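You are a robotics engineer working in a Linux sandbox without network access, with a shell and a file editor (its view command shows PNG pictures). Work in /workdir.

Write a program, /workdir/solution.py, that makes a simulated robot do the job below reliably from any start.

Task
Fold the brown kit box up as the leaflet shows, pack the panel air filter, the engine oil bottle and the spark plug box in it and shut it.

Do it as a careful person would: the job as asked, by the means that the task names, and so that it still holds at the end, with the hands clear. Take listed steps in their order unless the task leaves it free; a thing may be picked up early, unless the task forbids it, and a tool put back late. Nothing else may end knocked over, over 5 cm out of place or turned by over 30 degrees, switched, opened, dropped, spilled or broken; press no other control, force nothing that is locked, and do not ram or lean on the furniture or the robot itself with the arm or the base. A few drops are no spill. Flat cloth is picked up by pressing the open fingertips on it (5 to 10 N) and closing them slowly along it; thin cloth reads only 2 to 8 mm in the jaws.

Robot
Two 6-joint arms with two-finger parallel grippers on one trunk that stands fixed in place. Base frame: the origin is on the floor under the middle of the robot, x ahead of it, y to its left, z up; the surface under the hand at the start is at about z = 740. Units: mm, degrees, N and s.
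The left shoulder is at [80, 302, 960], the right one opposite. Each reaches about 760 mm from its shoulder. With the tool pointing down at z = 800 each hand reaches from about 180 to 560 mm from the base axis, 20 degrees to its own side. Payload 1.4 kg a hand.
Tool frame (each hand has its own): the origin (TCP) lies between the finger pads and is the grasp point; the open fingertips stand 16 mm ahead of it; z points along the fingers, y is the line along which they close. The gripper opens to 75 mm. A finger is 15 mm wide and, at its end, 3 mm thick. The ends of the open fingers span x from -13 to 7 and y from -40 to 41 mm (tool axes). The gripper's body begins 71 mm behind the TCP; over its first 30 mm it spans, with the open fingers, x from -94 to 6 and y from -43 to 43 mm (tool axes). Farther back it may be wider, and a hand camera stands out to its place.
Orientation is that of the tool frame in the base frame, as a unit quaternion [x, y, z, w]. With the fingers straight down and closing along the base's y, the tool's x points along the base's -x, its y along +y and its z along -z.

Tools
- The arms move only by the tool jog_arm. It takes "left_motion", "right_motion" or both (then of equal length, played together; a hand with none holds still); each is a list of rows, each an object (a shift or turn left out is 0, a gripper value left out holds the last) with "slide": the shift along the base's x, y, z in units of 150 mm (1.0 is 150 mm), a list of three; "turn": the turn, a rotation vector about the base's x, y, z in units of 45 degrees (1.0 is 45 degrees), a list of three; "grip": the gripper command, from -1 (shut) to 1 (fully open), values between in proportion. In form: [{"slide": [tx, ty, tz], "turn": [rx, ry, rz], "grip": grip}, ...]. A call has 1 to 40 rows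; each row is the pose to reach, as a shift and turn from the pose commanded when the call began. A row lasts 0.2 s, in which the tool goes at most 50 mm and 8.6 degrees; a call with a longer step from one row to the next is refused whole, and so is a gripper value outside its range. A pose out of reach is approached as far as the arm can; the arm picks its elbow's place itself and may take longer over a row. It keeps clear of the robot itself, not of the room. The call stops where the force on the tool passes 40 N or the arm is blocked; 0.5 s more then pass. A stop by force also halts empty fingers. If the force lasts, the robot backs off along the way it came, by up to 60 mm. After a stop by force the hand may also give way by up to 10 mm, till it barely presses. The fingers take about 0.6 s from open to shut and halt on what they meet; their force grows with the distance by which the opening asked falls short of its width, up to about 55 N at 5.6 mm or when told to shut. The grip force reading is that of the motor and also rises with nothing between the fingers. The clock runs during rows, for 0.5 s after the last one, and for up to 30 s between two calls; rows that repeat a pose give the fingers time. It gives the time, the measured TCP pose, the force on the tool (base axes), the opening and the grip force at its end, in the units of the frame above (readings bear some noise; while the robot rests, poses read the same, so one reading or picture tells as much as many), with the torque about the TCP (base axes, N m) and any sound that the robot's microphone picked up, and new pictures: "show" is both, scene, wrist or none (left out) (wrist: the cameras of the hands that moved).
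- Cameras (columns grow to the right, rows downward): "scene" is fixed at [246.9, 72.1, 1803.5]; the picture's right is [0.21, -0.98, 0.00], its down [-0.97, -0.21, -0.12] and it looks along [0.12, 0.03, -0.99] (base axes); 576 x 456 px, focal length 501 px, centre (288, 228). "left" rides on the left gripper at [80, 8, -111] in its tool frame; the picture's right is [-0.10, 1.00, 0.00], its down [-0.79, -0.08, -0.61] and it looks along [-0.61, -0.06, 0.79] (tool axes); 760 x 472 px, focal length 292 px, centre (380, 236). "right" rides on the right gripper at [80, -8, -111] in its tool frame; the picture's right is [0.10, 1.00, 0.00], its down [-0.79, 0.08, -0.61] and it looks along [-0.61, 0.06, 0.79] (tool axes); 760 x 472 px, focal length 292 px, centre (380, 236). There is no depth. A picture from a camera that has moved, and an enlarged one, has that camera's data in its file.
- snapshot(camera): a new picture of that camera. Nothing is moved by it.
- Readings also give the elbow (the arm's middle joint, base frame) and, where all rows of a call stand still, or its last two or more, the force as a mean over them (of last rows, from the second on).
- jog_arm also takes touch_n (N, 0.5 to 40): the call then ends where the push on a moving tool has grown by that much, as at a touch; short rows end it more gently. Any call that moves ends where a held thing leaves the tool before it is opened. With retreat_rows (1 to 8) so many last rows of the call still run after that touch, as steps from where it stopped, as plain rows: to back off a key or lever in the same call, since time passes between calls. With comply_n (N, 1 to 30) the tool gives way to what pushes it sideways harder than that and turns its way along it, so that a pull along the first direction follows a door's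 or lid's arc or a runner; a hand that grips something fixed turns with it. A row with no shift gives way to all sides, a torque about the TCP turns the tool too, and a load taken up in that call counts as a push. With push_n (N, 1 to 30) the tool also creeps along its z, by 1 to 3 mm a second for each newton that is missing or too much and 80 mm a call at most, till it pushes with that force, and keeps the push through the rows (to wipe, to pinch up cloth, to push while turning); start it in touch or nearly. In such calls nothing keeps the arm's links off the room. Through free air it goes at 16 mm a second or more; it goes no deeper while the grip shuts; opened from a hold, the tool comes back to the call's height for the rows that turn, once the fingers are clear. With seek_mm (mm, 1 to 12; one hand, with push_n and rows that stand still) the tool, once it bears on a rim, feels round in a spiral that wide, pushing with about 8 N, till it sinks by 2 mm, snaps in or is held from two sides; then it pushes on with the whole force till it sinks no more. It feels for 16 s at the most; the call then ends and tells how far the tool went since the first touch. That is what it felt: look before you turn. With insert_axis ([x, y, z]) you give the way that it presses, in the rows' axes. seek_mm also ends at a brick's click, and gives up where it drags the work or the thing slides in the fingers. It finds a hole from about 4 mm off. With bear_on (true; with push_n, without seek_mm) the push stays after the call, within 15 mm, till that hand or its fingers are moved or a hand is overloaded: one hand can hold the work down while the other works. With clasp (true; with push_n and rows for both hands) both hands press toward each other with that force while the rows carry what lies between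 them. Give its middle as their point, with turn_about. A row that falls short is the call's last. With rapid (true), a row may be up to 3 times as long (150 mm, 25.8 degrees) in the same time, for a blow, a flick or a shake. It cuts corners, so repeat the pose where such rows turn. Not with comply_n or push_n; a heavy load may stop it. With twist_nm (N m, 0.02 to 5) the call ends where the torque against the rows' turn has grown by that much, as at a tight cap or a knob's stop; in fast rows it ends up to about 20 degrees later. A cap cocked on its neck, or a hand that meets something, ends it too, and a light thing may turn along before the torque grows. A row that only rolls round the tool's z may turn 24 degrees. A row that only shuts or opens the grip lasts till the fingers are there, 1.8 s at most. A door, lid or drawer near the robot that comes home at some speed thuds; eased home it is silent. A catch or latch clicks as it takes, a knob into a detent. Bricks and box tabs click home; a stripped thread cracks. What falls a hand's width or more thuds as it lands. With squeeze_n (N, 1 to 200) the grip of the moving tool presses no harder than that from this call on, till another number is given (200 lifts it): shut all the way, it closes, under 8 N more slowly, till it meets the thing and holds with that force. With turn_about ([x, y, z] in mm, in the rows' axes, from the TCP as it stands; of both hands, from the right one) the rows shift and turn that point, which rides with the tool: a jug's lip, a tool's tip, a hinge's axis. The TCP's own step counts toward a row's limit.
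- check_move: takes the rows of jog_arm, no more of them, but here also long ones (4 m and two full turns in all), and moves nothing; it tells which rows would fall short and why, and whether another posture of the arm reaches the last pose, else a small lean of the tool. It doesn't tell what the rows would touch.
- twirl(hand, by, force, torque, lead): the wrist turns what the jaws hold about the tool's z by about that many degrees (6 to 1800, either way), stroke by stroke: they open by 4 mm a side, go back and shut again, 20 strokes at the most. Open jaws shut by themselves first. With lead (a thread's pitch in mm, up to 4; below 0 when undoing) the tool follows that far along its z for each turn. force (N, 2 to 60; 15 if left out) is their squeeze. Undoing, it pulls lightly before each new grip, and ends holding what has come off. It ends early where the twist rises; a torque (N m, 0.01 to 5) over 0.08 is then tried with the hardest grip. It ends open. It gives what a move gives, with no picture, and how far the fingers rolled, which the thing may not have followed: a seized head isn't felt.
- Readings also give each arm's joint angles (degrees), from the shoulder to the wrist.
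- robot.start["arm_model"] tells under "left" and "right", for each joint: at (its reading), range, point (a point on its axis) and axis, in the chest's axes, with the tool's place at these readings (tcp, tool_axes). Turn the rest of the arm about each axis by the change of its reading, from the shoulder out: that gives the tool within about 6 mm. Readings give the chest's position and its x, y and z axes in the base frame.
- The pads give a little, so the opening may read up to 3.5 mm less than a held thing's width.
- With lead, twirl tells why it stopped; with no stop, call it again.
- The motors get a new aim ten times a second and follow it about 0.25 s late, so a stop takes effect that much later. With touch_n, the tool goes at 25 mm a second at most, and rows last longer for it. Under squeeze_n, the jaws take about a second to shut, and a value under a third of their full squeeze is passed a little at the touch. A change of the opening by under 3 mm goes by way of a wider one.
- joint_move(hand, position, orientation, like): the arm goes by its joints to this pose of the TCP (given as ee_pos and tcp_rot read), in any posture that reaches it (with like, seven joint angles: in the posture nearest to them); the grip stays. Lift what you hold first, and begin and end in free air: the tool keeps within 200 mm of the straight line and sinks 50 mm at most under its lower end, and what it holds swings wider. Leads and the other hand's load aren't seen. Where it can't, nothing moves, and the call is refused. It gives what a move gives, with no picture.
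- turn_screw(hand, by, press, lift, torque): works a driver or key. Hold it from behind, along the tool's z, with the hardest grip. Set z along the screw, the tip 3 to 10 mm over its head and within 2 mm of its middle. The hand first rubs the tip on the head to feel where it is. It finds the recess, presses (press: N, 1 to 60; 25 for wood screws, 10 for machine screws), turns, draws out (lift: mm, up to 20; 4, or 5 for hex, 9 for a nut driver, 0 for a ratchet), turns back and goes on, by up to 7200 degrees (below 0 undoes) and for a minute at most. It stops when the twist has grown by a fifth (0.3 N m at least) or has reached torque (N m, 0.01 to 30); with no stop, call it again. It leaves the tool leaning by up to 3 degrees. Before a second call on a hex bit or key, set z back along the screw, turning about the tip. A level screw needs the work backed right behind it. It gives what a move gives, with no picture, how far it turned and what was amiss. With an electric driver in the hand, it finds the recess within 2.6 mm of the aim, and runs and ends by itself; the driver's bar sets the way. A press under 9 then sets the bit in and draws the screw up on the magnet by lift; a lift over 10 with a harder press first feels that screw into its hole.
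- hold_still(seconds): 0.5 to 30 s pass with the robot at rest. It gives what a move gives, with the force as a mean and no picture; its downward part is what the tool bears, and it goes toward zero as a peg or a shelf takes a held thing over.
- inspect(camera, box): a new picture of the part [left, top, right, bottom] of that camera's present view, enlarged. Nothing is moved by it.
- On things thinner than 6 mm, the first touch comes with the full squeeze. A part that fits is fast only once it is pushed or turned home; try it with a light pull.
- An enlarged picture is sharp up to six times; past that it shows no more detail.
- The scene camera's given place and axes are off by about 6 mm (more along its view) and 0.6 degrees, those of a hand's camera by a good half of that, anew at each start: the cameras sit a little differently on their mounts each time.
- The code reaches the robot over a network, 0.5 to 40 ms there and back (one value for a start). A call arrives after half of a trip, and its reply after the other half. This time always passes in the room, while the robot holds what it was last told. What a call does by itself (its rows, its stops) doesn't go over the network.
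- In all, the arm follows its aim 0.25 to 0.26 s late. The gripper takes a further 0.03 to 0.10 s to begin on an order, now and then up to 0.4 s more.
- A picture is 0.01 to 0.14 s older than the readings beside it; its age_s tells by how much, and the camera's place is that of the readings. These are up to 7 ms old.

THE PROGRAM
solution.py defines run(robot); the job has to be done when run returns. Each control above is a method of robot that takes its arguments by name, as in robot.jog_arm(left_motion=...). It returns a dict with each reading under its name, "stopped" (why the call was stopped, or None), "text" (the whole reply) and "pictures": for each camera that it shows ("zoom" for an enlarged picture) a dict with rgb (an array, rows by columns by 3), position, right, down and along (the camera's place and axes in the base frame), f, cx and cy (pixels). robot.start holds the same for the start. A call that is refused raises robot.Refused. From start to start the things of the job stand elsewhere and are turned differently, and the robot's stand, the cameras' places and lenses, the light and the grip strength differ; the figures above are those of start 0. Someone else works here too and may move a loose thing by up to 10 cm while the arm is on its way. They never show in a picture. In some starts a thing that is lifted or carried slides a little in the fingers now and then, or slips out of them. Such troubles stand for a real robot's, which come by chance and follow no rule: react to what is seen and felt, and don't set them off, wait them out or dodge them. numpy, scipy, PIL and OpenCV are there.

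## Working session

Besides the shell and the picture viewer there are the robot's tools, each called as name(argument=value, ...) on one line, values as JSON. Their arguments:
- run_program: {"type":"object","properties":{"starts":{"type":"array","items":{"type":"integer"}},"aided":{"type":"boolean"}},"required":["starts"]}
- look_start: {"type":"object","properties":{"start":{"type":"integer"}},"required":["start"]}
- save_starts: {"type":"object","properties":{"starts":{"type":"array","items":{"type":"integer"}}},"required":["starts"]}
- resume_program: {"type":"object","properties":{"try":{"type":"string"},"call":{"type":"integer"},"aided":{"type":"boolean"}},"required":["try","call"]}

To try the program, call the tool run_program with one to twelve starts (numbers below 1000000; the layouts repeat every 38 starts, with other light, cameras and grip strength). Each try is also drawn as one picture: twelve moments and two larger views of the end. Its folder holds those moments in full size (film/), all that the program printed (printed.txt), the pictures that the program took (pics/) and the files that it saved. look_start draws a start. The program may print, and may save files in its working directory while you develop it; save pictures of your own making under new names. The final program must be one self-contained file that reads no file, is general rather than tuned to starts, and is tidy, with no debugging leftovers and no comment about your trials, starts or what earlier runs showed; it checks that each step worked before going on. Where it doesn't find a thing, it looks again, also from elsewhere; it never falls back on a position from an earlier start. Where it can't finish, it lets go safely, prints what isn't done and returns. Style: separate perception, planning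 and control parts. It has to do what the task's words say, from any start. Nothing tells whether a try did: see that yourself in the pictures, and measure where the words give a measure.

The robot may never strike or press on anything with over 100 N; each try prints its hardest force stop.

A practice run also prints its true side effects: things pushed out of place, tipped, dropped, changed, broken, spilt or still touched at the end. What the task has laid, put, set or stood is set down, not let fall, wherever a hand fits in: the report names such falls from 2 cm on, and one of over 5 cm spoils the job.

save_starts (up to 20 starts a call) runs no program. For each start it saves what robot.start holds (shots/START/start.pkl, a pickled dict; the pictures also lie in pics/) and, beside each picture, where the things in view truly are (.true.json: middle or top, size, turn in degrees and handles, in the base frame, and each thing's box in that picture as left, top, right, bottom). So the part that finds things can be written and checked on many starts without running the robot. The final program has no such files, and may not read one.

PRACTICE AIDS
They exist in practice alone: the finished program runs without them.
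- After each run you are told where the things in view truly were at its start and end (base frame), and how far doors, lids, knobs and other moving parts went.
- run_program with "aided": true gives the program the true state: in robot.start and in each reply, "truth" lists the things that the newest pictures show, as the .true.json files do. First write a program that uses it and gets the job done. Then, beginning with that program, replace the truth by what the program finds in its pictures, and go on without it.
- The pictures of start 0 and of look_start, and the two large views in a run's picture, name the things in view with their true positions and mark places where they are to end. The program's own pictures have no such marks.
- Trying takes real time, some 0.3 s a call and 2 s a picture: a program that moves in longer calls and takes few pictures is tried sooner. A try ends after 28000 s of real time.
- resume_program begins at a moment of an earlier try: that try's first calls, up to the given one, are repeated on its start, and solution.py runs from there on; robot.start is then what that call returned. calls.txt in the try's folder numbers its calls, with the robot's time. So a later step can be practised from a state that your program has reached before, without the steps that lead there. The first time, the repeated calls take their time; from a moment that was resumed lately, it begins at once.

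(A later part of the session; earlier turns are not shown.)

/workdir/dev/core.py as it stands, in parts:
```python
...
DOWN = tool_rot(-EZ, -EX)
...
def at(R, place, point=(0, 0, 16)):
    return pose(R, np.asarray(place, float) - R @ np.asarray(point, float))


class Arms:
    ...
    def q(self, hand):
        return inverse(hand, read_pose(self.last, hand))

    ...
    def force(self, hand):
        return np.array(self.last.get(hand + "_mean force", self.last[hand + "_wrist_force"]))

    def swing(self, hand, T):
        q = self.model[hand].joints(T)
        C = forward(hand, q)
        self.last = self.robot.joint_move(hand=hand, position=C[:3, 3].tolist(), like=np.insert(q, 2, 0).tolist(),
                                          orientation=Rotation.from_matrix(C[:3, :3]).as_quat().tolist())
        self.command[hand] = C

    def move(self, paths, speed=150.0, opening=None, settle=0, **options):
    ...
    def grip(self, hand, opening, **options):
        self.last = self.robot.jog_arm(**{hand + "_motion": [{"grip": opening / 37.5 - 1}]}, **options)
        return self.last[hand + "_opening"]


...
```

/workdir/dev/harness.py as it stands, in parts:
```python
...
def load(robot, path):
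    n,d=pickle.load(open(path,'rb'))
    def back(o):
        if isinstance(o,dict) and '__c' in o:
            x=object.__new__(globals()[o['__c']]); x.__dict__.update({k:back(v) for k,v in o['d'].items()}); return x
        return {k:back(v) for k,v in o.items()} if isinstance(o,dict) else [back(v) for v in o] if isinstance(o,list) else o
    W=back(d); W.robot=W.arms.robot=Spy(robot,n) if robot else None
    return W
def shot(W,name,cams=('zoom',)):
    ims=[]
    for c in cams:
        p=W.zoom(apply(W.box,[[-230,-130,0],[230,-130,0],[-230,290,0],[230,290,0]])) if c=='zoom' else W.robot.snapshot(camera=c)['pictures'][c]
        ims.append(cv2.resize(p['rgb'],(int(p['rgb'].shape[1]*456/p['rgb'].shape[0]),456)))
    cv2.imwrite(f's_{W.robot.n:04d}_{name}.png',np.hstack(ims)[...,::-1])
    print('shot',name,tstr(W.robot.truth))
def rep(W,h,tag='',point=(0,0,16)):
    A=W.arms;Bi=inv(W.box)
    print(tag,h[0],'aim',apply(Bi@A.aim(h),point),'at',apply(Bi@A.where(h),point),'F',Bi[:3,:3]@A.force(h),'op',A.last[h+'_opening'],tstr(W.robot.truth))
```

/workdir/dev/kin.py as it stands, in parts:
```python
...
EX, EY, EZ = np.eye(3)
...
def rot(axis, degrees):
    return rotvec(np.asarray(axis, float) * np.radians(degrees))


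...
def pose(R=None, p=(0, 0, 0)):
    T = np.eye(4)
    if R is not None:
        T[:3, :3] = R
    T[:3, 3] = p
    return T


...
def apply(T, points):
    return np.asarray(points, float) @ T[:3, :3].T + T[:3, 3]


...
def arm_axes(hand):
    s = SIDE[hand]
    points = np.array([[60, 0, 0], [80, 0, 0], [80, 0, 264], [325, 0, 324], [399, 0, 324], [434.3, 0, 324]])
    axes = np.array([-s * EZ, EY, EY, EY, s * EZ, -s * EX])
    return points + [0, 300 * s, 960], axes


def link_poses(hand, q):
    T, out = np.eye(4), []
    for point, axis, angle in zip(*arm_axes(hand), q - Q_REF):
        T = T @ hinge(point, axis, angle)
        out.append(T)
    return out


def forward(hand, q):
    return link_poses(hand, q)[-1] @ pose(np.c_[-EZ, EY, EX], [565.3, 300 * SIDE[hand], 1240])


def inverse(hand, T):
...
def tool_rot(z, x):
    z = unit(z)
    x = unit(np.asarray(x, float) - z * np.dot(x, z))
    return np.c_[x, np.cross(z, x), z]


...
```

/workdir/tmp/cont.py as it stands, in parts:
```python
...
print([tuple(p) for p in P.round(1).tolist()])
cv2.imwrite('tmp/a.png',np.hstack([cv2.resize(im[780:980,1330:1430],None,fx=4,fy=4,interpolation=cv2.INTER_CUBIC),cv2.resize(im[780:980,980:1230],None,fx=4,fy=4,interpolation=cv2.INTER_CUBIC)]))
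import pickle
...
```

```bash
cd /workdir; d=$(ls -d runs/* | tail -1); grep -v '^right_\|^chest' $d/printed.txt | head -60; sed -n 30,60p $d/calls.txt | tr '\n' ';'
```

```text
blank 0.93346137 [356.9 -34.4 741.4] -102.73071984583459 237 [ 6.9  1.2  2.9  0.1 -0.3  0.1]
left [1.  1.6 1.  1.4 0.8 1.4] [ 3.1 -1.6 -2.3  0.2 -0.3 -0.   1.3 -0.1 -0.5  0.1  2.  -4.2 -3.4  2.9  2.2 -0.3 -0.   0.1]
right [1.6 0.9 0.6 0.9 1.3 1.6] [-3.3  3.3 -0.7 -0.3 -0.8 -0.  -0.3  0.3 -0.2 -0.8  0.4 -1.3  2.5 -0.1 -1.5 -0.1  0.1 -0. ]
48.092978715896606
CHECKPOINT cal call 34 clock 38.6
 l aim [-20.   -0.1  10. ] at [-20.7  -0.1  11.6] F [ 0.1 -0.2  1.2] op 0.0 box [351, -29, 741] -103 t0 
 l aim [-20.   -0.1   5. ] at [-20.7  -0.1   6.6] F [ 0.3 -0.4  1.3] op 0.0 box [351, -29, 741] -103 t0 
 l aim [-20.   -0.1   3. ] at [-20.4  -0.3   4.3] F [-0.  -0.1  1.3] op 0.0 box [351, -29, 741] -103 t0 
 l aim [-20.   -0.1   2. ] at [-20.   -0.6   3.2] F [-0.  -0.3  1.3] op 0.0 box [351, -29, 741] -103 t0 
 l aim [-20.   -0.1   1. ] at [-20.3  -0.7   2.6] F [0.4 0.1 1.5] op 0.0 box [351, -29, 741] -103 t0 
 l aim [-20.   -0.1  -0. ] at [-20.6  -1.2   1.2] F [-1.8 -2.2  1.8] op 0.0 box [351, -29, 741] -103 t0 
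 l aim [-20.   -0.1  -1. ] at [-20.9  -1.1   1.1] F [-0.3 -0.9  3.1] op 0.0 box [351, -29, 741] -103 t0 
 l aim [-20.   -0.1  -2. ] at [-20.5  -1.4   0.8] F [-1.  -1.2  4.8] op 0.0 box [351, -29, 741] -103 t0 
 l aim [-20.   -0.1  -4. ] at [-20.9  -1.3   0.4] F [-0.2 -0.6  6.7] op 0.0 box [351, -29, 741] -103 t0 
 l aim [-20.   -0.1  -7. ] at [-21.1  -1.2  -0.4] F [-0.4 -0.8 12.1] op 0.0 box [351, -29, 741] -103 t0 
 l aim [-20.   -0.1 -10. ] at [-21.   -1.5  -0.8] F [-2.3 -3.4 16.8] op 0.0 box [351, -29, 741] -103 t0 
 l aim [-20.   -0.1 -15. ] at [-21.6  -1.8  -2.1] F [-1.4 -3.  25.7] op 0.0 box [351, -29, 741] -103 t0 
 l aim [-20.   -0.1 -20. ] at [-22.3  -2.9  -5.3] F [-1.7 -3.  30.5] op 0.0 box [351, -29, 741] -103 t0 
 l aim [-20.   -0.1 -10. ] at [-21.6  -1.4  -1.3] F [ 0.6  0.8 17.9] op 0.0 box [351, -29, 741] -103 t0 
 l aim [-20.   -0.1  -5. ] at [-21.4  -0.8  -0.1] F [-0.3 -1.2 11.2] op 0.0 box [351, -29, 741] -103 t0 
 l aim [-20.   -0.1  -0. ] at [-21.   -0.6   1.2] F [2.  3.2 4. ] op 0.0 box [351, -29, 741] -103 t0 
 l aim [-20.   -0.1   5. ] at [-20.8  -0.7   3. ] F [ 0.6  1.  -1.5] op 0.0 box [351, -29, 741] -103 t0 
 l aim [-20.   -0.1  10. ] at [-20.6   0.3   7.6] F [ 0.2  0.  -2. ] op 0.0 box [351, -29, 741] -103 t0 
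{'stopped': None, 'text': "left hand would fall short: row 2 (row 2: the arm can't take that pose from this posture; short by 610.0 mm and 0.0 degrees; no clear posture reaches the last pose from here)", 'left hand would fall short': "row 2 (row 2: the arm can't take that pose from this posture; short by 610.0 mm and 0.0 degrees; no clear posture reaches the last pose from here)", 'truth': [{'name': 'brown kit box', 'centre': [351.0, -29.0, 741.0], 'size': [186.0, 118.0, 3.0], 'yaw': -103.0, 'tilt': 0, 'foot_top_z': [740.0, 743.0]}, {'name': 'panel air filter', 'centre': [518.0, 199.0, 750.0], 'size': [72.0, 48.0, 20.0], 'yaw': 10.0, 'tilt': 0, 'foot_top_z': [740.0, 760.0]}, {'name': 'brown kit box inside', 'top': [355.0, -29.0, 743.0], 'size': [142.0, 91.0], 'yaw': -103.0}, {'name': 'engine oil bottle', 'centre': [455.0, -308.0, 752.0], 'size': [88.0, 44.0, 24.0], 'yaw': 67.0, 'tilt': 0, 'foot_top_z': [740.0, 764.0]}, {'name': 'spark plug box', 'centre': [294.0, 295.0, 752.0], 'size': [85.0, 24.0, 24.0], 'yaw': -84.0, 'tilt': 0, 'foot_top_z': [740.0, 764.0]}, {'name': 'brown kit box front wall', 'centre': [265.0, -10.0, 742.0], 'moves': 'turns', 'axis': [0.22, 0.98, 0.0], 'pivot': [293.0, -16.0, 741.0], 'now': 0.0, 'shut_open': [90.0, 0.0]}, {'name': 'brown kit box back wall', 'centre': [437.0, -48.0, 742.0], 'moves': 'turns', 'axis': [-0.22, -0.98, 0.0], 'pivot': [409.0, -41.0, 741.0], 'now': 0.0, 'shut_open': [90.0, 0.0]}, {'name': 'brown kit box left outer wall', 'centre': [378.0, 91.0, 742.0], 'moves': 'turns', 'axis': [0.98, -0.22, 0.0], 'pivot': [371.0, 62.0, 741.0], 'now': 0.0, 'shut_open': [90.0, 0.0]}, {'name': 'brown kit box left front ear', 'centre': [292.0, 104.0, 742.0], 'handles': [[300.0, 123.0, 742.0]], 'moves': 'turns', 'axis': [0.98, -0.22, 0.0], 'pivot':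 [284.0, 78.0, 742.0], 'now': 0.0, 'shut_open': [90.0, 0.0]}, {'name': 'brown kit box left back ear', 'centre': [461.0, 66.0, 742.0], 'handles': [[462.0, 87.0, 742.0]], 'moves': 'turns', 'axis': [0.98, -0.22, 0.0], 'pivot': [457.0, 40.0, 742.0], 'now': 0.0, 'shut_open': [90.0, 0.0]}, {'name': 'brown kit box left wall top', 'centre': [385.0, 123.0, 742.0], 'moves': 'turns', 'axis': [0.98, -0.22, 0.0], 'pivot': [384.0, 119.0, 742.0], 'now': -0.0, 'shut_open': [90.0, 0.0]}, {'name': 'brown kit box right outer wall', 'centre': [324.0, -148.0, 742.0], 'moves': 'turns', 'axis': [-0.98, 0.22, 0.0], 'pivot': [331.0, -120.0, 741.0], 'now': 0.0, 'shut_open': [90.0, 0.0]}, {'name': 'brown kit box right front ear', 'centre': [241.0, -123.0, 742.0], 'handles': [[241.0, -144.0, 742.0]], 'moves': 'turns', 'axis': [-0.98, 0.22, 0.0], 'pivot': [245.0, -97.0, 742.0], 'now': 0.0, 'shut_open': [90.0, 0.0]}, {'name': 'brown kit box right back ear', 'centre': [410.0, -161.0, 742.0], 'handles': [[402.0, -180.0, 742.0]], 'moves': 'turns', 'axis': [-0.98, 0.22, 0.0], 'pivot': [418.0, -136.0, 742.0], 'now': 0.0, 'shut_open': [90.0, 0.0]}, {'name': 'brown kit box left inner wall', 'centre': [392.0, 154.0, 742.0], 'handles': [[396.0, 174.0, 742.0]], 'moves': 'turns', 'axis': [0.98, -0.22, 0.0], 'pivot': [385.0, 126.0, 742.0], 'now': -0.0, 'shut_open': [90.0, 0.0]}, {'name': 'brown kit box right wall top', 'centre': [317.0, -180.0, 742.0], 'moves': 'turns', 'axis': [-0.98, 0.22, 0.0], 'pivot': [318.0, -176.0, 742.0], 'now': -0.0, 'shut_open': [90.0, 0.0]}], 'pictures': {}}
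STOP stopped in row 5 (left hand): the force on the tool changed by as much as was asked; the commanded pose now lies on the row's line, as far along as the tool got
 l aim [-19.7   0.3   1.2] at [-19.7   0.3   1.2] F [0.7 2.5 3.3] op 0.0 box [351, -29, 741] -103 t0 
clock: 63.9
left_ee_pos: [351.0, -7.6, 761.4]
left_tcp_rot: [0.297, 0.951, -0.052, 0.073]
left_wrist_force: [2.3, -1.2, 3.3]
left_ft_torque: [0.08, 0.03, 0.02]
left_opening: 0.0
left_grip_force: 40.0
left_joint angles: [44.9, 46.4, 0.0, 90.1, 33.3, 88.6, 10.4]
left_elbow: [208.9, 151.0, 1142.0]
left joints allow a turn about the tool's z of: [130.0, -110.0]
stopped in row 5 (left hand): the force on the tool changed by as much as was asked; the commanded pose now lies on the row's line, as far along as the tool got
 l aim [-19.7   0.3  21.1] at [-20.5  -0.1  19.2] F [ 0.2  0.6 -1.7] op 0.0 box [351, -29, 741] -103 t0 
 l aim [-20.   -0.1   3. ] at [-20.5  -0.8  -0.2] F [-1.1 -1.8  9.5] op 0.0 box [351, -29, 741] -103 t0 
clock: 67.9
left_ee_pos: [350.1, -6.7, 760.1]
left_tcp_rot: [0.297, 0.951, -0.05, 0.069]
left_wrist_force: [-1.2, 1.4, 11.9]
left_mean force: [-1.48, 1.47, 9.51]
left_still pressing with: 10
left_ft_torque: [0.12, 0.08, -0.03]
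left_opening: 0.0
left_grip_force: 39.9
left_joint angles: [45.0, 46.8, 0.0, 89.8, 33.7, 88.7, 10.4]
left_elbow: [209.9, 150.0, 1140.8]
left joints allow a turn about the tool's z of: [130.0, -110.0]
 l aim [-20.1  -0.1  23. ] at [-20.6  -0.5  11.8] F [ 1.1  1.  -2. ] op 0.0 box [351, -29, 741] -103 t0 
30 33.4 s joint_move;31 34.1 s jog_arm;32 36.0 s joint_move;33 36.8 s jog_arm;34 38.6 s joint_move;35 40.4 s joint_move;36 41.5 s jog_arm;37 43.4 s jog_arm;38 44.5 s jog_arm;39 45.6 s jog_arm;40 46.8 s jog_arm;41 47.9 s jog_arm;42 49.0 s jog_arm;43 50.1 s jog_arm;44 51.2 s jog_arm;45 52.4 s jog_arm;46 53.5 s jog_arm;47 54.6 s jog_arm;48 55.7 s jog_arm;49 56.8 s jog_arm;50 58.0 s jog_arm;51 59.1 s jog_arm;52 60.2 s jog_arm;53 61.3 s jog_arm;54 62.4 s jog_arm;55 62.4 s check_move;56 63.9 s jog_arm;57 65.0 s jog_arm;58 66.2 s jog_arm;59 67.9 s jog_arm;60 69.0 s jog_arm;
```

```bash
cd /workdir && cat >> dev/harness.py <<'EOF'
import builtins, traceback
def print(*a, **k):
    with open('log.txt' if os.getcwd()!='/workdir' else '/dev/stdout','a') as f: builtins.print(*a, **k, file=f)
def run(robot):
    t=time.time()
    try: main(robot)
    except Exception: print(traceback.format_exc()[-900:])
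    print('real',round(time.time()-t))
    robot.inspect(camera='scene',box=[0,0,20,20])
EOF
cat > lg <<'EOF'
#!/bin/bash
cd /workdir; d=${1:-$(ls -d runs/* | tail -1)}; echo $d; cut -c1-260 $d/log.txt | tail -${N:-70}
python3 - <<E
import glob,cv2,numpy as np
F=sorted(glob.glob('$d/s_*.png'))[-12:]
if F:
    I=[cv2.putText(cv2.imread(f),f.split('/s_')[1][:-4],(5,20),0,.7,(0,255,255),2) for f in F];w=max(i.shape[1] for i in I)
    I=[np.pad(i,((0,0),(0,w-i.shape[1]),(0,0))) for i in I];n=3 if w<700 else 1 if len(I)<4 else 2
    n=min(n,len(I));I+=[I[0]*0]*(-len(I)%n);M=np.vstack([np.hstack(I[k:k+n]) for k in range(0,len(I),n)])
    s=min(1,1500/M.shape[1],1400/M.shape[0]);cv2.imwrite('tmp/a.png',cv2.resize(M,None,fx=s,fy=s,interpolation=cv2.INTER_AREA))
E
EOF
chmod +x lg
cat > dev/e2.py <<'EOF'
def main(robot):
    W=load(robot,'/workdir/runs/007_start26/ck_cal.pkl');A=W.arms;robot=W.robot;B=W.box
    robot.snapshot(camera='scene')
    h='left'
    R=rot(EZ,-70)@rot(EY,-25)@DOWN
    A.swing(h,at(R,apply(B,[-20,0,60])));A.grip(h,40)
    A.move({h:at(R,apply(B,[-20,0,-9]))},speed=60);rep(W,h)
    h='right';op=30;pt=(0,-op/2,16)
    th=45
    R=rot(EY,th)@tool_rot(-EZ,-EY)
    P=lambda x,z:B@at(R,[x,0,z],pt)
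    A.swing(h,P(225,70));A.grip(h,op)
    A.move({h:P(222,8)})
    for x,z in [(222,1),(222,-1),(222,-3),(218,-3),(214,-3),(210,-3),(206,-3),(202,-3),(198,-3),(198,3),(198,7),(198,12),(198,17)]:
        A.move({h:P(x,z)},speed=30,settle=2);rep(W,h,'',pt)
        if (x,z) in [(214,-3),(198,-3),(198,17)]: shot(W,'a',('right','zoom'))
EOF
./mk dev/e2.py
```

```text
(no output)
```

resume_program(try="007_start26", call=34, aided=true)

```text
start 26: the program ran to its end; ended at 62 s after 27 calls; force stops 1, the hardest at 40 N; side effects: kit box is still touched; picture: runs/008_start26/film.png
truly, at the start (base frame, mm): brown kit box middle [351.0, -29.0, 741.0], turned -103.0 degrees; panel air filter middle [518.0, 199.0, 750.0], turned 10.0 degrees; brown kit box inside top [355.0, -29.0, 743.0], turned -103.0 degrees; engine oil bottle middle [455.0, -308.0, 752.0], turned 67.0 degrees; spark plug box middle [294.0, 295.0, 752.0], turned -84.0 degrees; brown kit box right outer wall middle [324.0, -148.0, 741.0], turned to -0.0 degrees (shut 90.0, open 0.0); brown kit box right wall top middle [317.0, -180.0, 741.0], turned to 0.0 degrees (shut 90.0, open 0.0); brown kit box right front ear middle [241.0, -123.0, 741.0], turned to -0.0 degrees (shut 90.0, open 0.0); brown kit box right inner wall middle [310.0, -211.0, 741.0], turned to 0.0 degrees (shut 90.0, open 0.0); brown kit box right back ear middle [410.0, -161.0, 741.0], turned to 0.0 degrees (shut 90.0, open 0.0); brown kit box front wall middle [265.0, -10.0, 741.0], turned to 0.0 degrees (shut 90.0, open 0.0); brown kit box back wall middle [437.0, -48.0, 741.0], turned to -0.0 degrees (shut 90.0, open 0.0); brown kit box left front ear middle [292.0, 104.0, 741.0], turned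 to -0.0 degrees (shut 90.0, open 0.0); brown kit box right lid wing middle [500.0, -168.0, 741.0], turned to 0.0 degrees (shut 90.0, open 0.0); brown kit box lid middle [521.0, -67.0, 741.0], turned to -0.0 degrees (shut 90.0, open 0.0); brown kit box left outer wall middle [378.0, 91.0, 741.0], turned to -0.0 degrees (shut 90.0, open 0.0)
truly, at the end (base frame, mm): brown kit box middle [355.0, -20.0, 741.0], turned -103.0 degrees; panel air filter middle [518.0, 199.0, 750.0], turned 10.0 degrees; brown kit box inside top [359.0, -20.0, 743.0], turned -103.0 degrees; engine oil bottle middle [455.0, -308.0, 752.0], turned 67.0 degrees; spark plug box middle [294.0, 295.0, 752.0], turned -84.0 degrees; brown kit box right inner wall middle [314.0, -202.0, 742.0], turned to 0.0 degrees (shut 90.0, open 0.0); brown kit box right wall top middle [321.0, -171.0, 742.0], turned to -0.1 degrees (shut 90.0, open 0.0); brown kit box front wall middle [270.0, 0.0, 742.0], turned to 0.2 degrees (shut 90.0, open 0.0); brown kit box right outer wall middle [328.0, -139.0, 742.0], turned to 0.0 degrees (shut 90.0, open 0.0); brown kit box back wall middle [441.0, -39.0, 741.0], turned to -0.0 degrees (shut 90.0, open 0.0); brown kit box left outer wall middle [382.0, 100.0, 742.0], turned to 0.1 degrees (shut 90.0, open 0.0); brown kit box left front ear middle [296.0, 113.0, 742.0], turned to 0.0 degrees (shut 90.0, open 0.0); brown kit box right front ear middle [245.0, -114.0, 742.0], turned to 0.0 degrees (shut 90.0, open 0.0); brown kit box left back ear middle [465.0, 75.0, 742.0], turned to 0.0 degrees (shut 90.0, open 0.0); brown kit box right back ear middle [414.0, -152.0, 742.0], turned to 0.0 degrees (shut 90.0, open 0.0); brown kit box left wall top middle [389.0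, 131.0, 742.0], turned to -0.0 degrees (shut 90.0, open 0.0)
truly, parts that move: brown kit box right outer wall turns from 90 (shut) to 0 (open) degrees: -0 at the start, -0 to 0.1 on the way, 0 at the end; brown kit box right wall top turns from 90 (shut) to 0 (open) degrees: 0 at the start, -0.1 to 0.1 on the way, -0.1 at the end; brown kit box right front ear turns from 90 (shut) to 0 (open) degrees: -0 at the start, -0 to -0 on the way, 0 at the end; brown kit box right inner wall turns from 90 (shut) to 0 (open) degrees: 0 at the start, 0 to 0.2 on the way, 0 at the end; brown kit box right back ear turns from 90 (shut) to 0 (open) degrees: 0 at the start, 0 to 0 on the way, 0 at the end; brown kit box front wall turns from 90 (shut) to 0 (open) degrees: 0 at the start, 0 to 0.2 on the way, 0.2 at the end; brown kit box back wall turns from 90 (shut) to 0 (open) degrees: -0 at the start, -0 to -0 on the way, -0 at the end; brown kit box left front ear turns from 90 (shut) to 0 (open) degrees: -0 at the start, -0 to -0 on the way, 0 at the end
```

```bash
/workdir/lg
```

```text
runs/008_start26
 l aim [-20.   -0.1  -9. ] at [-20.1  -1.5   0. ] F [-4.9 -6.9 23. ] op 39.9 box [351, -29, 741] -103 t0 
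 r aim [222.   -0.1   1. ] at [223.   -0.7   1. ] F [-0.  -0.9  1.6] op 30.4 box [351, -29, 741] -103 t0 
 r aim [222.   -0.1  -1. ] at [222.9  -0.3  -0.2] F [ 1.8 -0.9  4.9] op 30.2 box [351, -29, 741] -103 t0 
 r aim [222.   -0.1  -3. ] at [222.6  -0.3  -0.5] F [ 4.3 -0.7  9.4] op 30.2 box [351, -29, 741] -103 t0 
 r aim [218.  -0.  -3.] at [219.3  -0.7  -0.4] F [8.2 1.2 9.3] op 30.2 box [351, -29, 741] -103 t0 
 r aim [214.  -0.  -3.] at [214.9  -0.8  -0.5] F [ 9.   1.2 10.5] op 30.2 box [351, -29, 741] -103 t0 
shot a box [351, -29, 741] -103 t0 
 r aim [210.  -0.  -3.] at [212.8  -1.1  -0.3] F [13.4  1.7 13.5] op 30.4 box [351, -29, 741] -103 t0 
 r aim [206.  -0.  -3.] at [211.5  -2.   -0.5] F [17.6  1.6 17.3] op 30.4 box [352, -28, 741] -103 t0 F=0 Lo=0
STOP stopped in row 2 (left hand): the force on the tool passed its limit at 40 N (the readings are from after the stop); the commanded pose is now the measured one
 r aim [210.1  -4.4   0.3] at [210.1  -4.4   0.3] F [ 1.  -1.7  1.4] op 30.4 box [353, -25, 741] -103 t0 F=0 Lo=1 Ro=0
 r aim [198.  -0.  -3.] at [203.   -4.1  -0.5] F [16.7  0.9 18.5] op 30.2 box [355, -20, 741] -103 t0 F=0 Lo=0 Rt=0 Ri=0
shot a box [355, -20, 741] -103 t0 F=0 Lo=0 Rt=0 Ri=0
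 r aim [198.  -0.   3.] at [203.   -3.    0.4] F [7.7 1.5 2.7] op 30.7 box [355, -20, 741] -103 t0 F=0 Lo=0 Ri=0
 r aim [198.  -0.   7.] at [202.   -0.7   2.9] F [ 2.5  0.9 -1.6] op 30.4 box [355, -20, 741] -103 t0 F=0 Lo=0 Rt=-0
 r aim [198.  -0.  12.] at [199.8   2.1   9.4] F [ 0.6  0.2 -1.9] op 30.4 box [355, -20, 741] -103 t0 F=0 Lo=0 Rt=-0
 r aim [198.  -0.  17.] at [199.6   1.9  13.8] F [ 0.5  0.1 -1.8] op 30.4 box [355, -20, 741] -103 t0 F=0 Lo=0 Rt=-0
shot a box [355, -20, 741] -103 t0 F=0 Lo=0 Rt=-0
real 39
```

View /workdir/tmp/a.png

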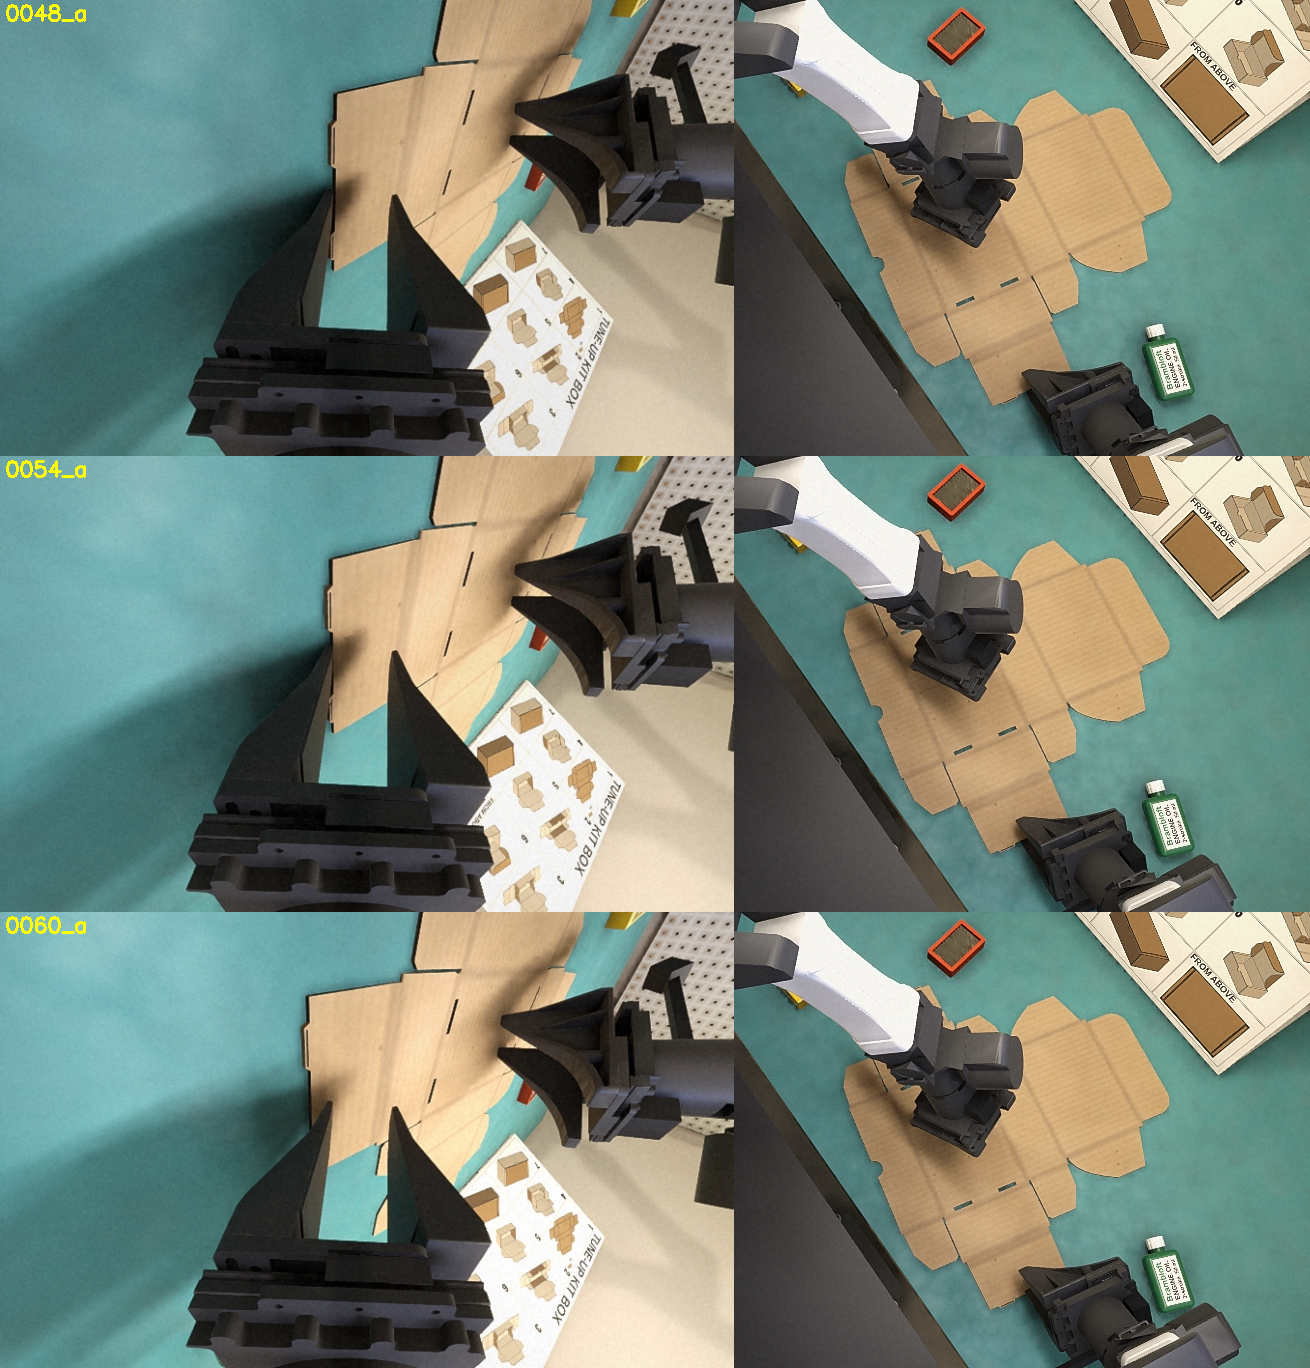

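```bash
cd /workdir && cat > dev/e3.py <<'EOF'
def main(robot):
    W=load(robot,'/workdir/runs/007_start26/ck_cal.pkl');A=W.arms;robot=W.robot;B=W.box
    D=[]
    for h,R,p in [('left',rot(EZ,-70)@rot(EY,-25)@DOWN,[330,230,740]),('left',DOWN,[420,290,740]),('right',rot(EZ,40)@rot(EY,-40)@rot(EZ,70)@DOWN,[340,-300,740])]:
        p=np.array(p,float)
        A.swing(h,at(R,p+[0,0,70]));A.grip(h,0)
        for d in [(0,0,5),(0,0,-3),(0,0,-6),(4,0,-6),(0,0,-6),(-5,0,-6),(0,0,-6),(0,4,-6),(0,0,-6),(0,-4,-6),(0,0,-6),(0,0,-3),(0,0,8),(8,0,8),(0,0,8),(0,8,8),(0,0,8),(0,0,70)]:
            ok=A.move({h:at(R,p+d)},speed=60,settle=4)
            if ok: D.append((h,inverse(h,A.command[h]),A.q(h),A.force(h),A.last[h+'_ft_torque']))
    pickle.dump(D,open('k.pkl','wb'))
EOF
./mk dev/e3.py
```

```text
(no output)
```

resume_program(try="007_start26", call=34)

```text
start 26: the program ran to its end; ended at 129 s after 61 calls; force stops 9, the hardest at 46 N; side effects: none; picture: runs/009_start26/film.png
truly, at the start (base frame, mm): brown kit box middle [351.0, -29.0, 741.0], turned -103.0 degrees; panel air filter middle [518.0, 199.0, 750.0], turned 10.0 degrees; brown kit box inside top [355.0, -29.0, 743.0], turned -103.0 degrees; engine oil bottle middle [455.0, -308.0, 752.0], turned 67.0 degrees; spark plug box middle [294.0, 295.0, 752.0], turned -84.0 degrees; brown kit box right outer wall middle [324.0, -148.0, 741.0], turned to -0.0 degrees (shut 90.0, open 0.0); brown kit box right wall top middle [317.0, -180.0, 741.0], turned to 0.0 degrees (shut 90.0, open 0.0); brown kit box right front ear middle [241.0, -123.0, 741.0], turned to -0.0 degrees (shut 90.0, open 0.0); brown kit box right inner wall middle [310.0, -211.0, 741.0], turned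 to 0.0 degrees (shut 90.0, open 0.0); brown kit box right back ear middle [410.0, -161.0, 741.0], turned to 0.0 degrees (shut 90.0, open 0.0); brown kit box front wall middle [265.0, -10.0, 741.0], turned to 0.0 degrees (shut 90.0, open 0.0); brown kit box back wall middle [437.0, -48.0, 741.0], turned to -0.0 degrees (shut 90.0, open 0.0); brown kit box left front ear middle [292.0, 104.0, 741.0], turned to -0.0 degrees (shut 90.0, open 0.0); brown kit box right lid wing middle [500.0, -168.0, 741.0], turned to 0.0 degrees (shut 90.0, open 0.0); brown kit box lid middle [521.0, -67.0, 741.0], turned to -0.0 degrees (shut 90.0, open 0.0); brown kit box left outer wall middle [378.0, 91.0, 741.0], turned to -0.0 degrees (shut 90.0, open 0.0)
truly, at the end (base frame, mm): brown kit box middle [351.0, -29.0, 741.0], turned -103.0 degrees; panel air filter middle [518.0, 199.0, 750.0], turned 10.0 degrees; brown kit box inside top [355.0, -29.0, 743.0], turned -103.0 degrees; engine oil bottle middle [455.0, -308.0, 752.0], turned 67.0 degrees; spark plug box middle [294.0, 295.0, 752.0], turned -84.0 degrees; brown kit box right inner wall middle [310.0, -211.0, 741.0], turned to 0.0 degrees (shut 90.0, open 0.0); brown kit box right wall top middle [317.0, -180.0, 741.0], turned to 0.0 degrees (shut 90.0, open 0.0); brown kit box left inner wall middle [392.0, 154.0, 741.0], turned to 0.0 degrees (shut 90.0, open 0.0); brown kit box right outer wall middle [324.0, -148.0, 741.0], turned to -0.0 degrees (shut 90.0, open 0.0); brown kit box right back ear middle [410.0, -161.0, 741.0], turned to 0.0 degrees (shut 90.0, open 0.0); brown kit box left wall top middle [385.0, 123.0, 741.0], turned to 0.0 degrees (shut 90.0, open 0.0); brown kit box right front ear middle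 [241.0, -123.0, 741.0], turned to -0.0 degrees (shut 90.0, open 0.0); brown kit box left outer wall middle [378.0, 91.0, 741.0], turned to -0.0 degrees (shut 90.0, open 0.0); brown kit box right lid wing middle [500.0, -168.0, 741.0], turned to 0.0 degrees (shut 90.0, open 0.0); brown kit box left front ear middle [292.0, 104.0, 741.0], turned to -0.0 degrees (shut 90.0, open 0.0); brown kit box left back ear middle [461.0, 66.0, 741.0], turned to 0.0 degrees (shut 90.0, open 0.0)
truly, parts that move: brown kit box right outer wall turns from 90 (shut) to 0 (open) degrees: -0 at the start, -0 to -0 on the way, -0 at the end; brown kit box right wall top turns from 90 (shut) to 0 (open) degrees: 0 at the start, 0 to 0 on the way, 0 at the end; brown kit box right front ear turns from 90 (shut) to 0 (open) degrees: -0 at the start, -0 to -0 on the way, -0 at the end; brown kit box right inner wall turns from 90 (shut) to 0 (open) degrees: 0 at the start, 0 to 0 on the way, 0 at the end; brown kit box right back ear turns from 90 (shut) to 0 (open) degrees: 0 at the start, 0 to 0 on the way, 0 at the end; brown kit box front wall turns from 90 (shut) to 0 (open) degrees: 0 at the start, 0 to 0 on the way, 0 at the end; brown kit box back wall turns from 90 (shut) to 0 (open) degrees: -0 at the start, -0 to -0 on the way, -0 at the end; brown kit box left front ear turns from 90 (shut) to 0 (open) degrees: -0 at the start, -0 to -0 on the way, -0 at the end
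```

```bash
cd /workdir; ./lg; cat > tmp/k.py <<'EOF'
import glob,pickle
exec(open('dev/kin.py').read())
np.set_printoptions(precision=2,suppress=True,linewidth=200)
D=pickle.load(open(sorted(glob.glob('runs/*/k.pkl'))[-1],'rb'))
E=[];Tq=[]
for h,qc,q,F,M in D:
    L=link_poses(h,q);P,Ax=arm_axes(h);p=forward(h,q)[:3,3]
    t=[-(L[j][:3,:3]@Ax[j])@(np.cross(p-apply(L[j],P[j]),F)/1000+M) for j in range(6)]
    E.append(np.radians(qc-q));Tq.append(t)
E=np.array(E);Tq=np.array(Tq)
for j in range(6):
    k=np.polyfit(E[:,j],Tq[:,j],1);print(j,k,np.std(Tq[:,j]-np.polyval(k,E[:,j])),np.std(Tq[:,j]))
for i in list(range(18,36)): print(np.degrees(E[i]),Tq[i],D[i][3])
EOF
python3 tmp/k.py
```

```text
runs/009_start26
STOP stopped in row 3 (right hand): the force on the tool passed its limit at 45 N (the readings are from after the stop); the commanded pose is now the measured one
STOP stopped in row 2 (right hand): the force on the tool passed its limit at 43 N (the readings are from after the stop); the commanded pose is now the measured one
STOP stopped in row 3 (right hand): the force on the tool passed its limit at 46 N (the readings are from after the stop); the commanded pose is now the measured one
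STOP stopped in row 3 (right hand): the force on the tool passed its limit at 45 N (the readings are from after the stop); the commanded pose is now the measured one
STOP stopped in row 2 (right hand): the force on the tool passed its limit at 46 N (the readings are from after the stop); the commanded pose is now the measured one
STOP stopped in row 2 (right hand): the force on the tool passed its limit at 44 N (the readings are from after the stop); the commanded pose is now the measured one
STOP stopped in row 2 (right hand): the force on the tool passed its limit at 45 N (the readings are from after the stop); the commanded pose is now the measured one
STOP stopped in row 2 (right hand): the force on the tool passed its limit at 44 N (the readings are from after the stop); the commanded pose is now the measured one
STOP stopped in row 2 (right hand): the force on the tool passed its limit at 45 N (the readings are from after the stop); the commanded pose is now the measured one
real 81
0 [75.11  0.24] 0.40708381650201886 0.4458814223520471
1 [244.7   0.7] 1.2130426116359128 2.5117523364312304
2 [322.98   0.16] 0.7655584744900732 1.410238990724146
3 [17.76  0.01] 0.3784427330178168 0.46160383725224136
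4 [14.64  0.07] 0.14262357256706898 0.18051800126357795
5 [ 8.22 -0.  ] 0.03783314381204627 0.07978679772952199
[ 0.01  0.26 -0.05 -0.22  0.18  0.22] [ 0.01  0.4   0.17 -0.07  0.04  0.03] [-0.02  0.1   1.22]
[-0.07  0.25  0.06 -0.42  0.19  0.25] [ 0.1   0.24  0.03 -0.12 -0.05 -0.  ] [-0.21  0.27  0.93]
[ 0.06  0.53  0.12 -0.77  0.18  0.27] [ 0.11  2.9   1.34 -0.35  0.01  0.02] [-0.04  0.38  8.55]
[ 0.03  0.47  0.06 -1.46  0.11  0.25] [-0.02  2.06  0.06 -1.01  0.06  0.02] [-3.05  0.07  7.72]
[ 0.03  0.45  0.28 -0.96  0.19  0.24] [0.11 3.88 2.75 0.36 0.03 0.  ] [3.22 0.26 9.52]
[ 0.13  0.42  0.43 -0.16  0.26  0.32] [0.03 4.15 3.2  0.54 0.02 0.01] [ 4.35  0.11 10.  ]
[ 0.06  0.51  0.08 -0.7   0.18  0.27] [-0.06  2.54  0.56 -0.83  0.09  0.03] [-2.08 -0.01  8.66]
[-0.11  0.48  0.15 -0.75  0.42 -0.24] [-0.6   2.76  1.1  -0.48  0.27 -0.03] [-0.61 -1.54  8.46]
[ 0.08  0.51  0.1  -0.71  0.41  0.29] [ 0.03  2.64  0.82 -0.63  0.07  0.03] [-1.45  0.2   8.46]
[ 0.23  0.55  0.08 -0.75 -0.27  0.55] [ 0.31  2.54  0.66 -0.69 -0.08  0.07] [-1.89  1.01  8.3 ]
[ 0.03  0.42  0.29 -0.96 -0.27  0.01] [-0.09  2.77  1.05 -0.52  0.07 -0.04] [-0.83 -0.3   8.56]
[ 0.03  0.07  0.29 -0.6  -0.27  0.  ] [-0.11  1.39  0.76 -0.05  0.03 -0.02] [ 0.37 -0.33  3.82]
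[-0.04 -0.32  0.1   0.09 -0.27 -0.06] [-0.11 -0.54 -0.18  0.12  0.01  0.04] [ 0.28 -0.17 -1.7 ]
[ 0.01  0.16 -0.13  0.28 -0.29 -0.13] [-0.07 -0.3  -1.   -0.71  0.02 -0.01] [-2.96 -0.16  0.7 ]
[ 0.05 -0.25  0.25 -0.37 -0.26 -0.08] [-0.02  0.08  1.    0.82  0.04 -0.04] [ 3.3  -0.21 -1.57]
[ 0.02 -0.1  -0.01 -0.28 -0.26 -0.34] [-0.04  0.15  1.03  0.82 -0.   -0.06] [ 3.28 -0.23 -1.38]
[ 0.07 -0.14  0.08 -0.19 -0.27  0.28] [ 0.14 -0.01  0.53  0.47 -0.12  0.02] [ 1.8   0.37 -1.05]
[ 0.07 -0.18 -0.18  0.2  -0.16  0.28] [ 0.13 -0.46 -0.18  0.13 -0.13  0.04] [ 0.22  0.42 -1.48]
```

```bash
cd /workdir && cat > dev/e2.py <<'EOF'
def main(robot):
    W=load(robot,'/workdir/runs/007_start26/ck_cal.pkl');A=W.arms;robot=W.robot;B=W.box
    robot.snapshot(camera='scene')
    h='left'
    R=rot(EZ,-90)@rot(EY,-25)@DOWN
    A.swing(h,at(R,apply(B,[-60,30,60])));A.grip(h,40)
    A.move({h:at(R,apply(B,[-60,30,-6]))},speed=60);rep(W,h)
    h='right';op=30;pt=(0,-op/2,16)
    for name,F,edge,th in [('front',pose(rot(EZ,-90),[55,0,0]),117.4,15),('side',np.eye(4),215,15)]:
        R=rot(EY,th)@tool_rot(-EZ,-EY);pt=(0,-op/2,16)
        if name=='front': R=R@rot(EZ,180);pt=(0,op/2,16)
        P=lambda x,z:B@F@at(R,[edge+x,0,z],pt)
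        A.swing(h,P(6,70));A.grip(h,op)
        A.move({h:P(6,8)})
        for x,z in [(6,0),(6,-2),(0,-2),(-5,-2),(-10,-2),(-10,2),(-10,5),(-10,8),(-11,12),(-13,18),(-15,24)]:
            A.move({h:P(x,z)},speed=30,settle=2);rep(W,h,'',pt)
        shot(W,'a',('right','zoom'))
        A.move({h:[P(15,24),P(15,70)]});rep(W,h,'',pt)
EOF
./mk dev/e2.py
```

```text
(no output)
```

resume_program(try="007_start26", call=34, aided=true)

```text
start 26: the program ran to its end; ended at 43 s after 6 calls; force stops 0; side effects: kit box is still touched; picture: runs/010_start26/film.png
truly, at the start (base frame, mm): brown kit box middle [351.0, -29.0, 741.0], turned -103.0 degrees; panel air filter middle [518.0, 199.0, 750.0], turned 10.0 degrees; brown kit box inside top [355.0, -29.0, 743.0], turned -103.0 degrees; engine oil bottle middle [455.0, -308.0, 752.0], turned 67.0 degrees; spark plug box middle [294.0, 295.0, 752.0], turned -84.0 degrees; brown kit box right outer wall middle [324.0, -148.0, 741.0], turned to -0.0 degrees (shut 90.0, open 0.0); brown kit box right wall top middle [317.0, -180.0, 741.0], turned to 0.0 degrees (shut 90.0, open 0.0); brown kit box right front ear middle [241.0, -123.0, 741.0], turned to -0.0 degrees (shut 90.0, open 0.0); brown kit box right inner wall middle [310.0, -211.0, 741.0], turned to 0.0 degrees (shut 90.0, open 0.0); brown kit box right back ear middle [410.0, -161.0, 741.0], turned to 0.0 degrees (shut 90.0, open 0.0); brown kit box front wall middle [265.0, -10.0, 741.0], turned to 0.0 degrees (shut 90.0, open 0.0); brown kit box back wall middle [437.0, -48.0, 741.0], turned to -0.0 degrees (shut 90.0, open 0.0); brown kit box left front ear middle [292.0, 104.0, 741.0], turned to -0.0 degrees (shut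 90.0, open 0.0); brown kit box right lid wing middle [500.0, -168.0, 741.0], turned to 0.0 degrees (shut 90.0, open 0.0); brown kit box lid middle [521.0, -67.0, 741.0], turned to -0.0 degrees (shut 90.0, open 0.0); brown kit box left outer wall middle [378.0, 91.0, 741.0], turned to -0.0 degrees (shut 90.0, open 0.0)
truly, at the end (base frame, mm): brown kit box middle [351.0, -29.0, 741.0], turned -103.0 degrees; panel air filter middle [518.0, 199.0, 750.0], turned 10.0 degrees; brown kit box inside top [355.0, -29.0, 743.0], turned -103.0 degrees; engine oil bottle middle [455.0, -308.0, 752.0], turned 67.0 degrees; spark plug box middle [294.0, 295.0, 752.0], turned -84.0 degrees; brown kit box left outer wall middle [378.0, 91.0, 741.0], turned to 0.0 degrees (shut 90.0, open 0.0); brown kit box left back ear middle [461.0, 66.0, 741.0], turned to 0.0 degrees (shut 90.0, open 0.0); brown kit box back wall middle [437.0, -48.0, 741.0], turned to 0.0 degrees (shut 90.0, open 0.0); brown kit box left wall top middle [385.0, 123.0, 742.0], turned to -0.0 degrees (shut 90.0, open 0.0); brown kit box left inner wall middle [392.0, 154.0, 742.0], turned to -0.0 degrees (shut 90.0, open 0.0); brown kit box left front ear middle [292.0, 104.0, 742.0], turned to 0.0 degrees (shut 90.0, open 0.0); brown kit box front wall middle [265.0, -10.0, 742.0], turned to 0.0 degrees (shut 90.0, open 0.0); brown kit box left lid wing middle [545.0, 34.0, 742.0], turned to 0.0 degrees (shut 90.0, open 0.0); brown kit box lid middle [521.0, -67.0, 742.0], turned to -0.0 degrees (shut 90.0, open 0.0); brown kit box right outer wall middle [324.0, -148.0, 742.0], turned to -0.0 degrees (shut 90.0, open 0.0); brown kit box right back ear middle [410.0, -161.0, 742.0], turned to 0.0 degrees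 (shut 90.0, open 0.0)
truly, parts that move: brown kit box right outer wall turns from 90 (shut) to 0 (open) degrees: -0 at the start, -0 to -0 on the way, -0 at the end; brown kit box right wall top turns from 90 (shut) to 0 (open) degrees: 0 at the start, 0 to 0 on the way, 0 at the end; brown kit box right front ear turns from 90 (shut) to 0 (open) degrees: -0 at the start, -0 to -0 on the way, -0 at the end; brown kit box right inner wall turns from 90 (shut) to 0 (open) degrees: 0 at the start, 0 to 0 on the way, 0 at the end; brown kit box right back ear turns from 90 (shut) to 0 (open) degrees: 0 at the start, 0 to 0 on the way, 0 at the end; brown kit box front wall turns from 90 (shut) to 0 (open) degrees: 0 at the start, 0 to 0 on the way, 0 at the end; brown kit box back wall turns from 90 (shut) to 0 (open) degrees: -0 at the start, -0 to -0 on the way, 0 at the end; brown kit box left front ear turns from 90 (shut) to 0 (open) degrees: -0 at the start, -0 to -0 on the way, 0 at the end
```

```bash
/workdir/lg
```

```text
runs/010_start26
 l aim [-60.   29.9  -6. ] at [-59.8  29.    1.1] F [-3.  -4.2 14.5] op 39.9 box [351, -29, 741] -103 t0 
in(robot)
         ~~~~^^^^^^^
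  File "solution.py", line 459, in main
    A.swing(h,P(6,70));A.grip(h,op)
    ~~~~~~~^^^^^^^^^^^
  File "solution.py", line 257, in swing
    self.last = self.robot.joint_move(hand=hand, position=C[:3, 3].tolist(), like=np.insert(q, 2, 0).tolist(),
                ~~~~~~~~~~~~~~~~~~~~~^^^^^^^^^^^^^^^^^^^^^^^^^^^^^^^^^^^^^^^^^^^^^^^^^^^^^^^^^^^^^^^^^^^^^^^^^
                                      orientation=Rotation.from_matrix(C[:3, :3]).as_quat().tolist())
                                      ^^^^^^^^^^^^^^^^^^^^^^^^^^^^^^^^^^^^^^^^^^^^^^^^^^^^^^^^^^^^^^^
  File "solution.py", line 395, in g
    out = f(**k); s.n += 1
           ~~~~~~~~~~~~^^
Refused: it found no way there; nothing moved

real 5
```

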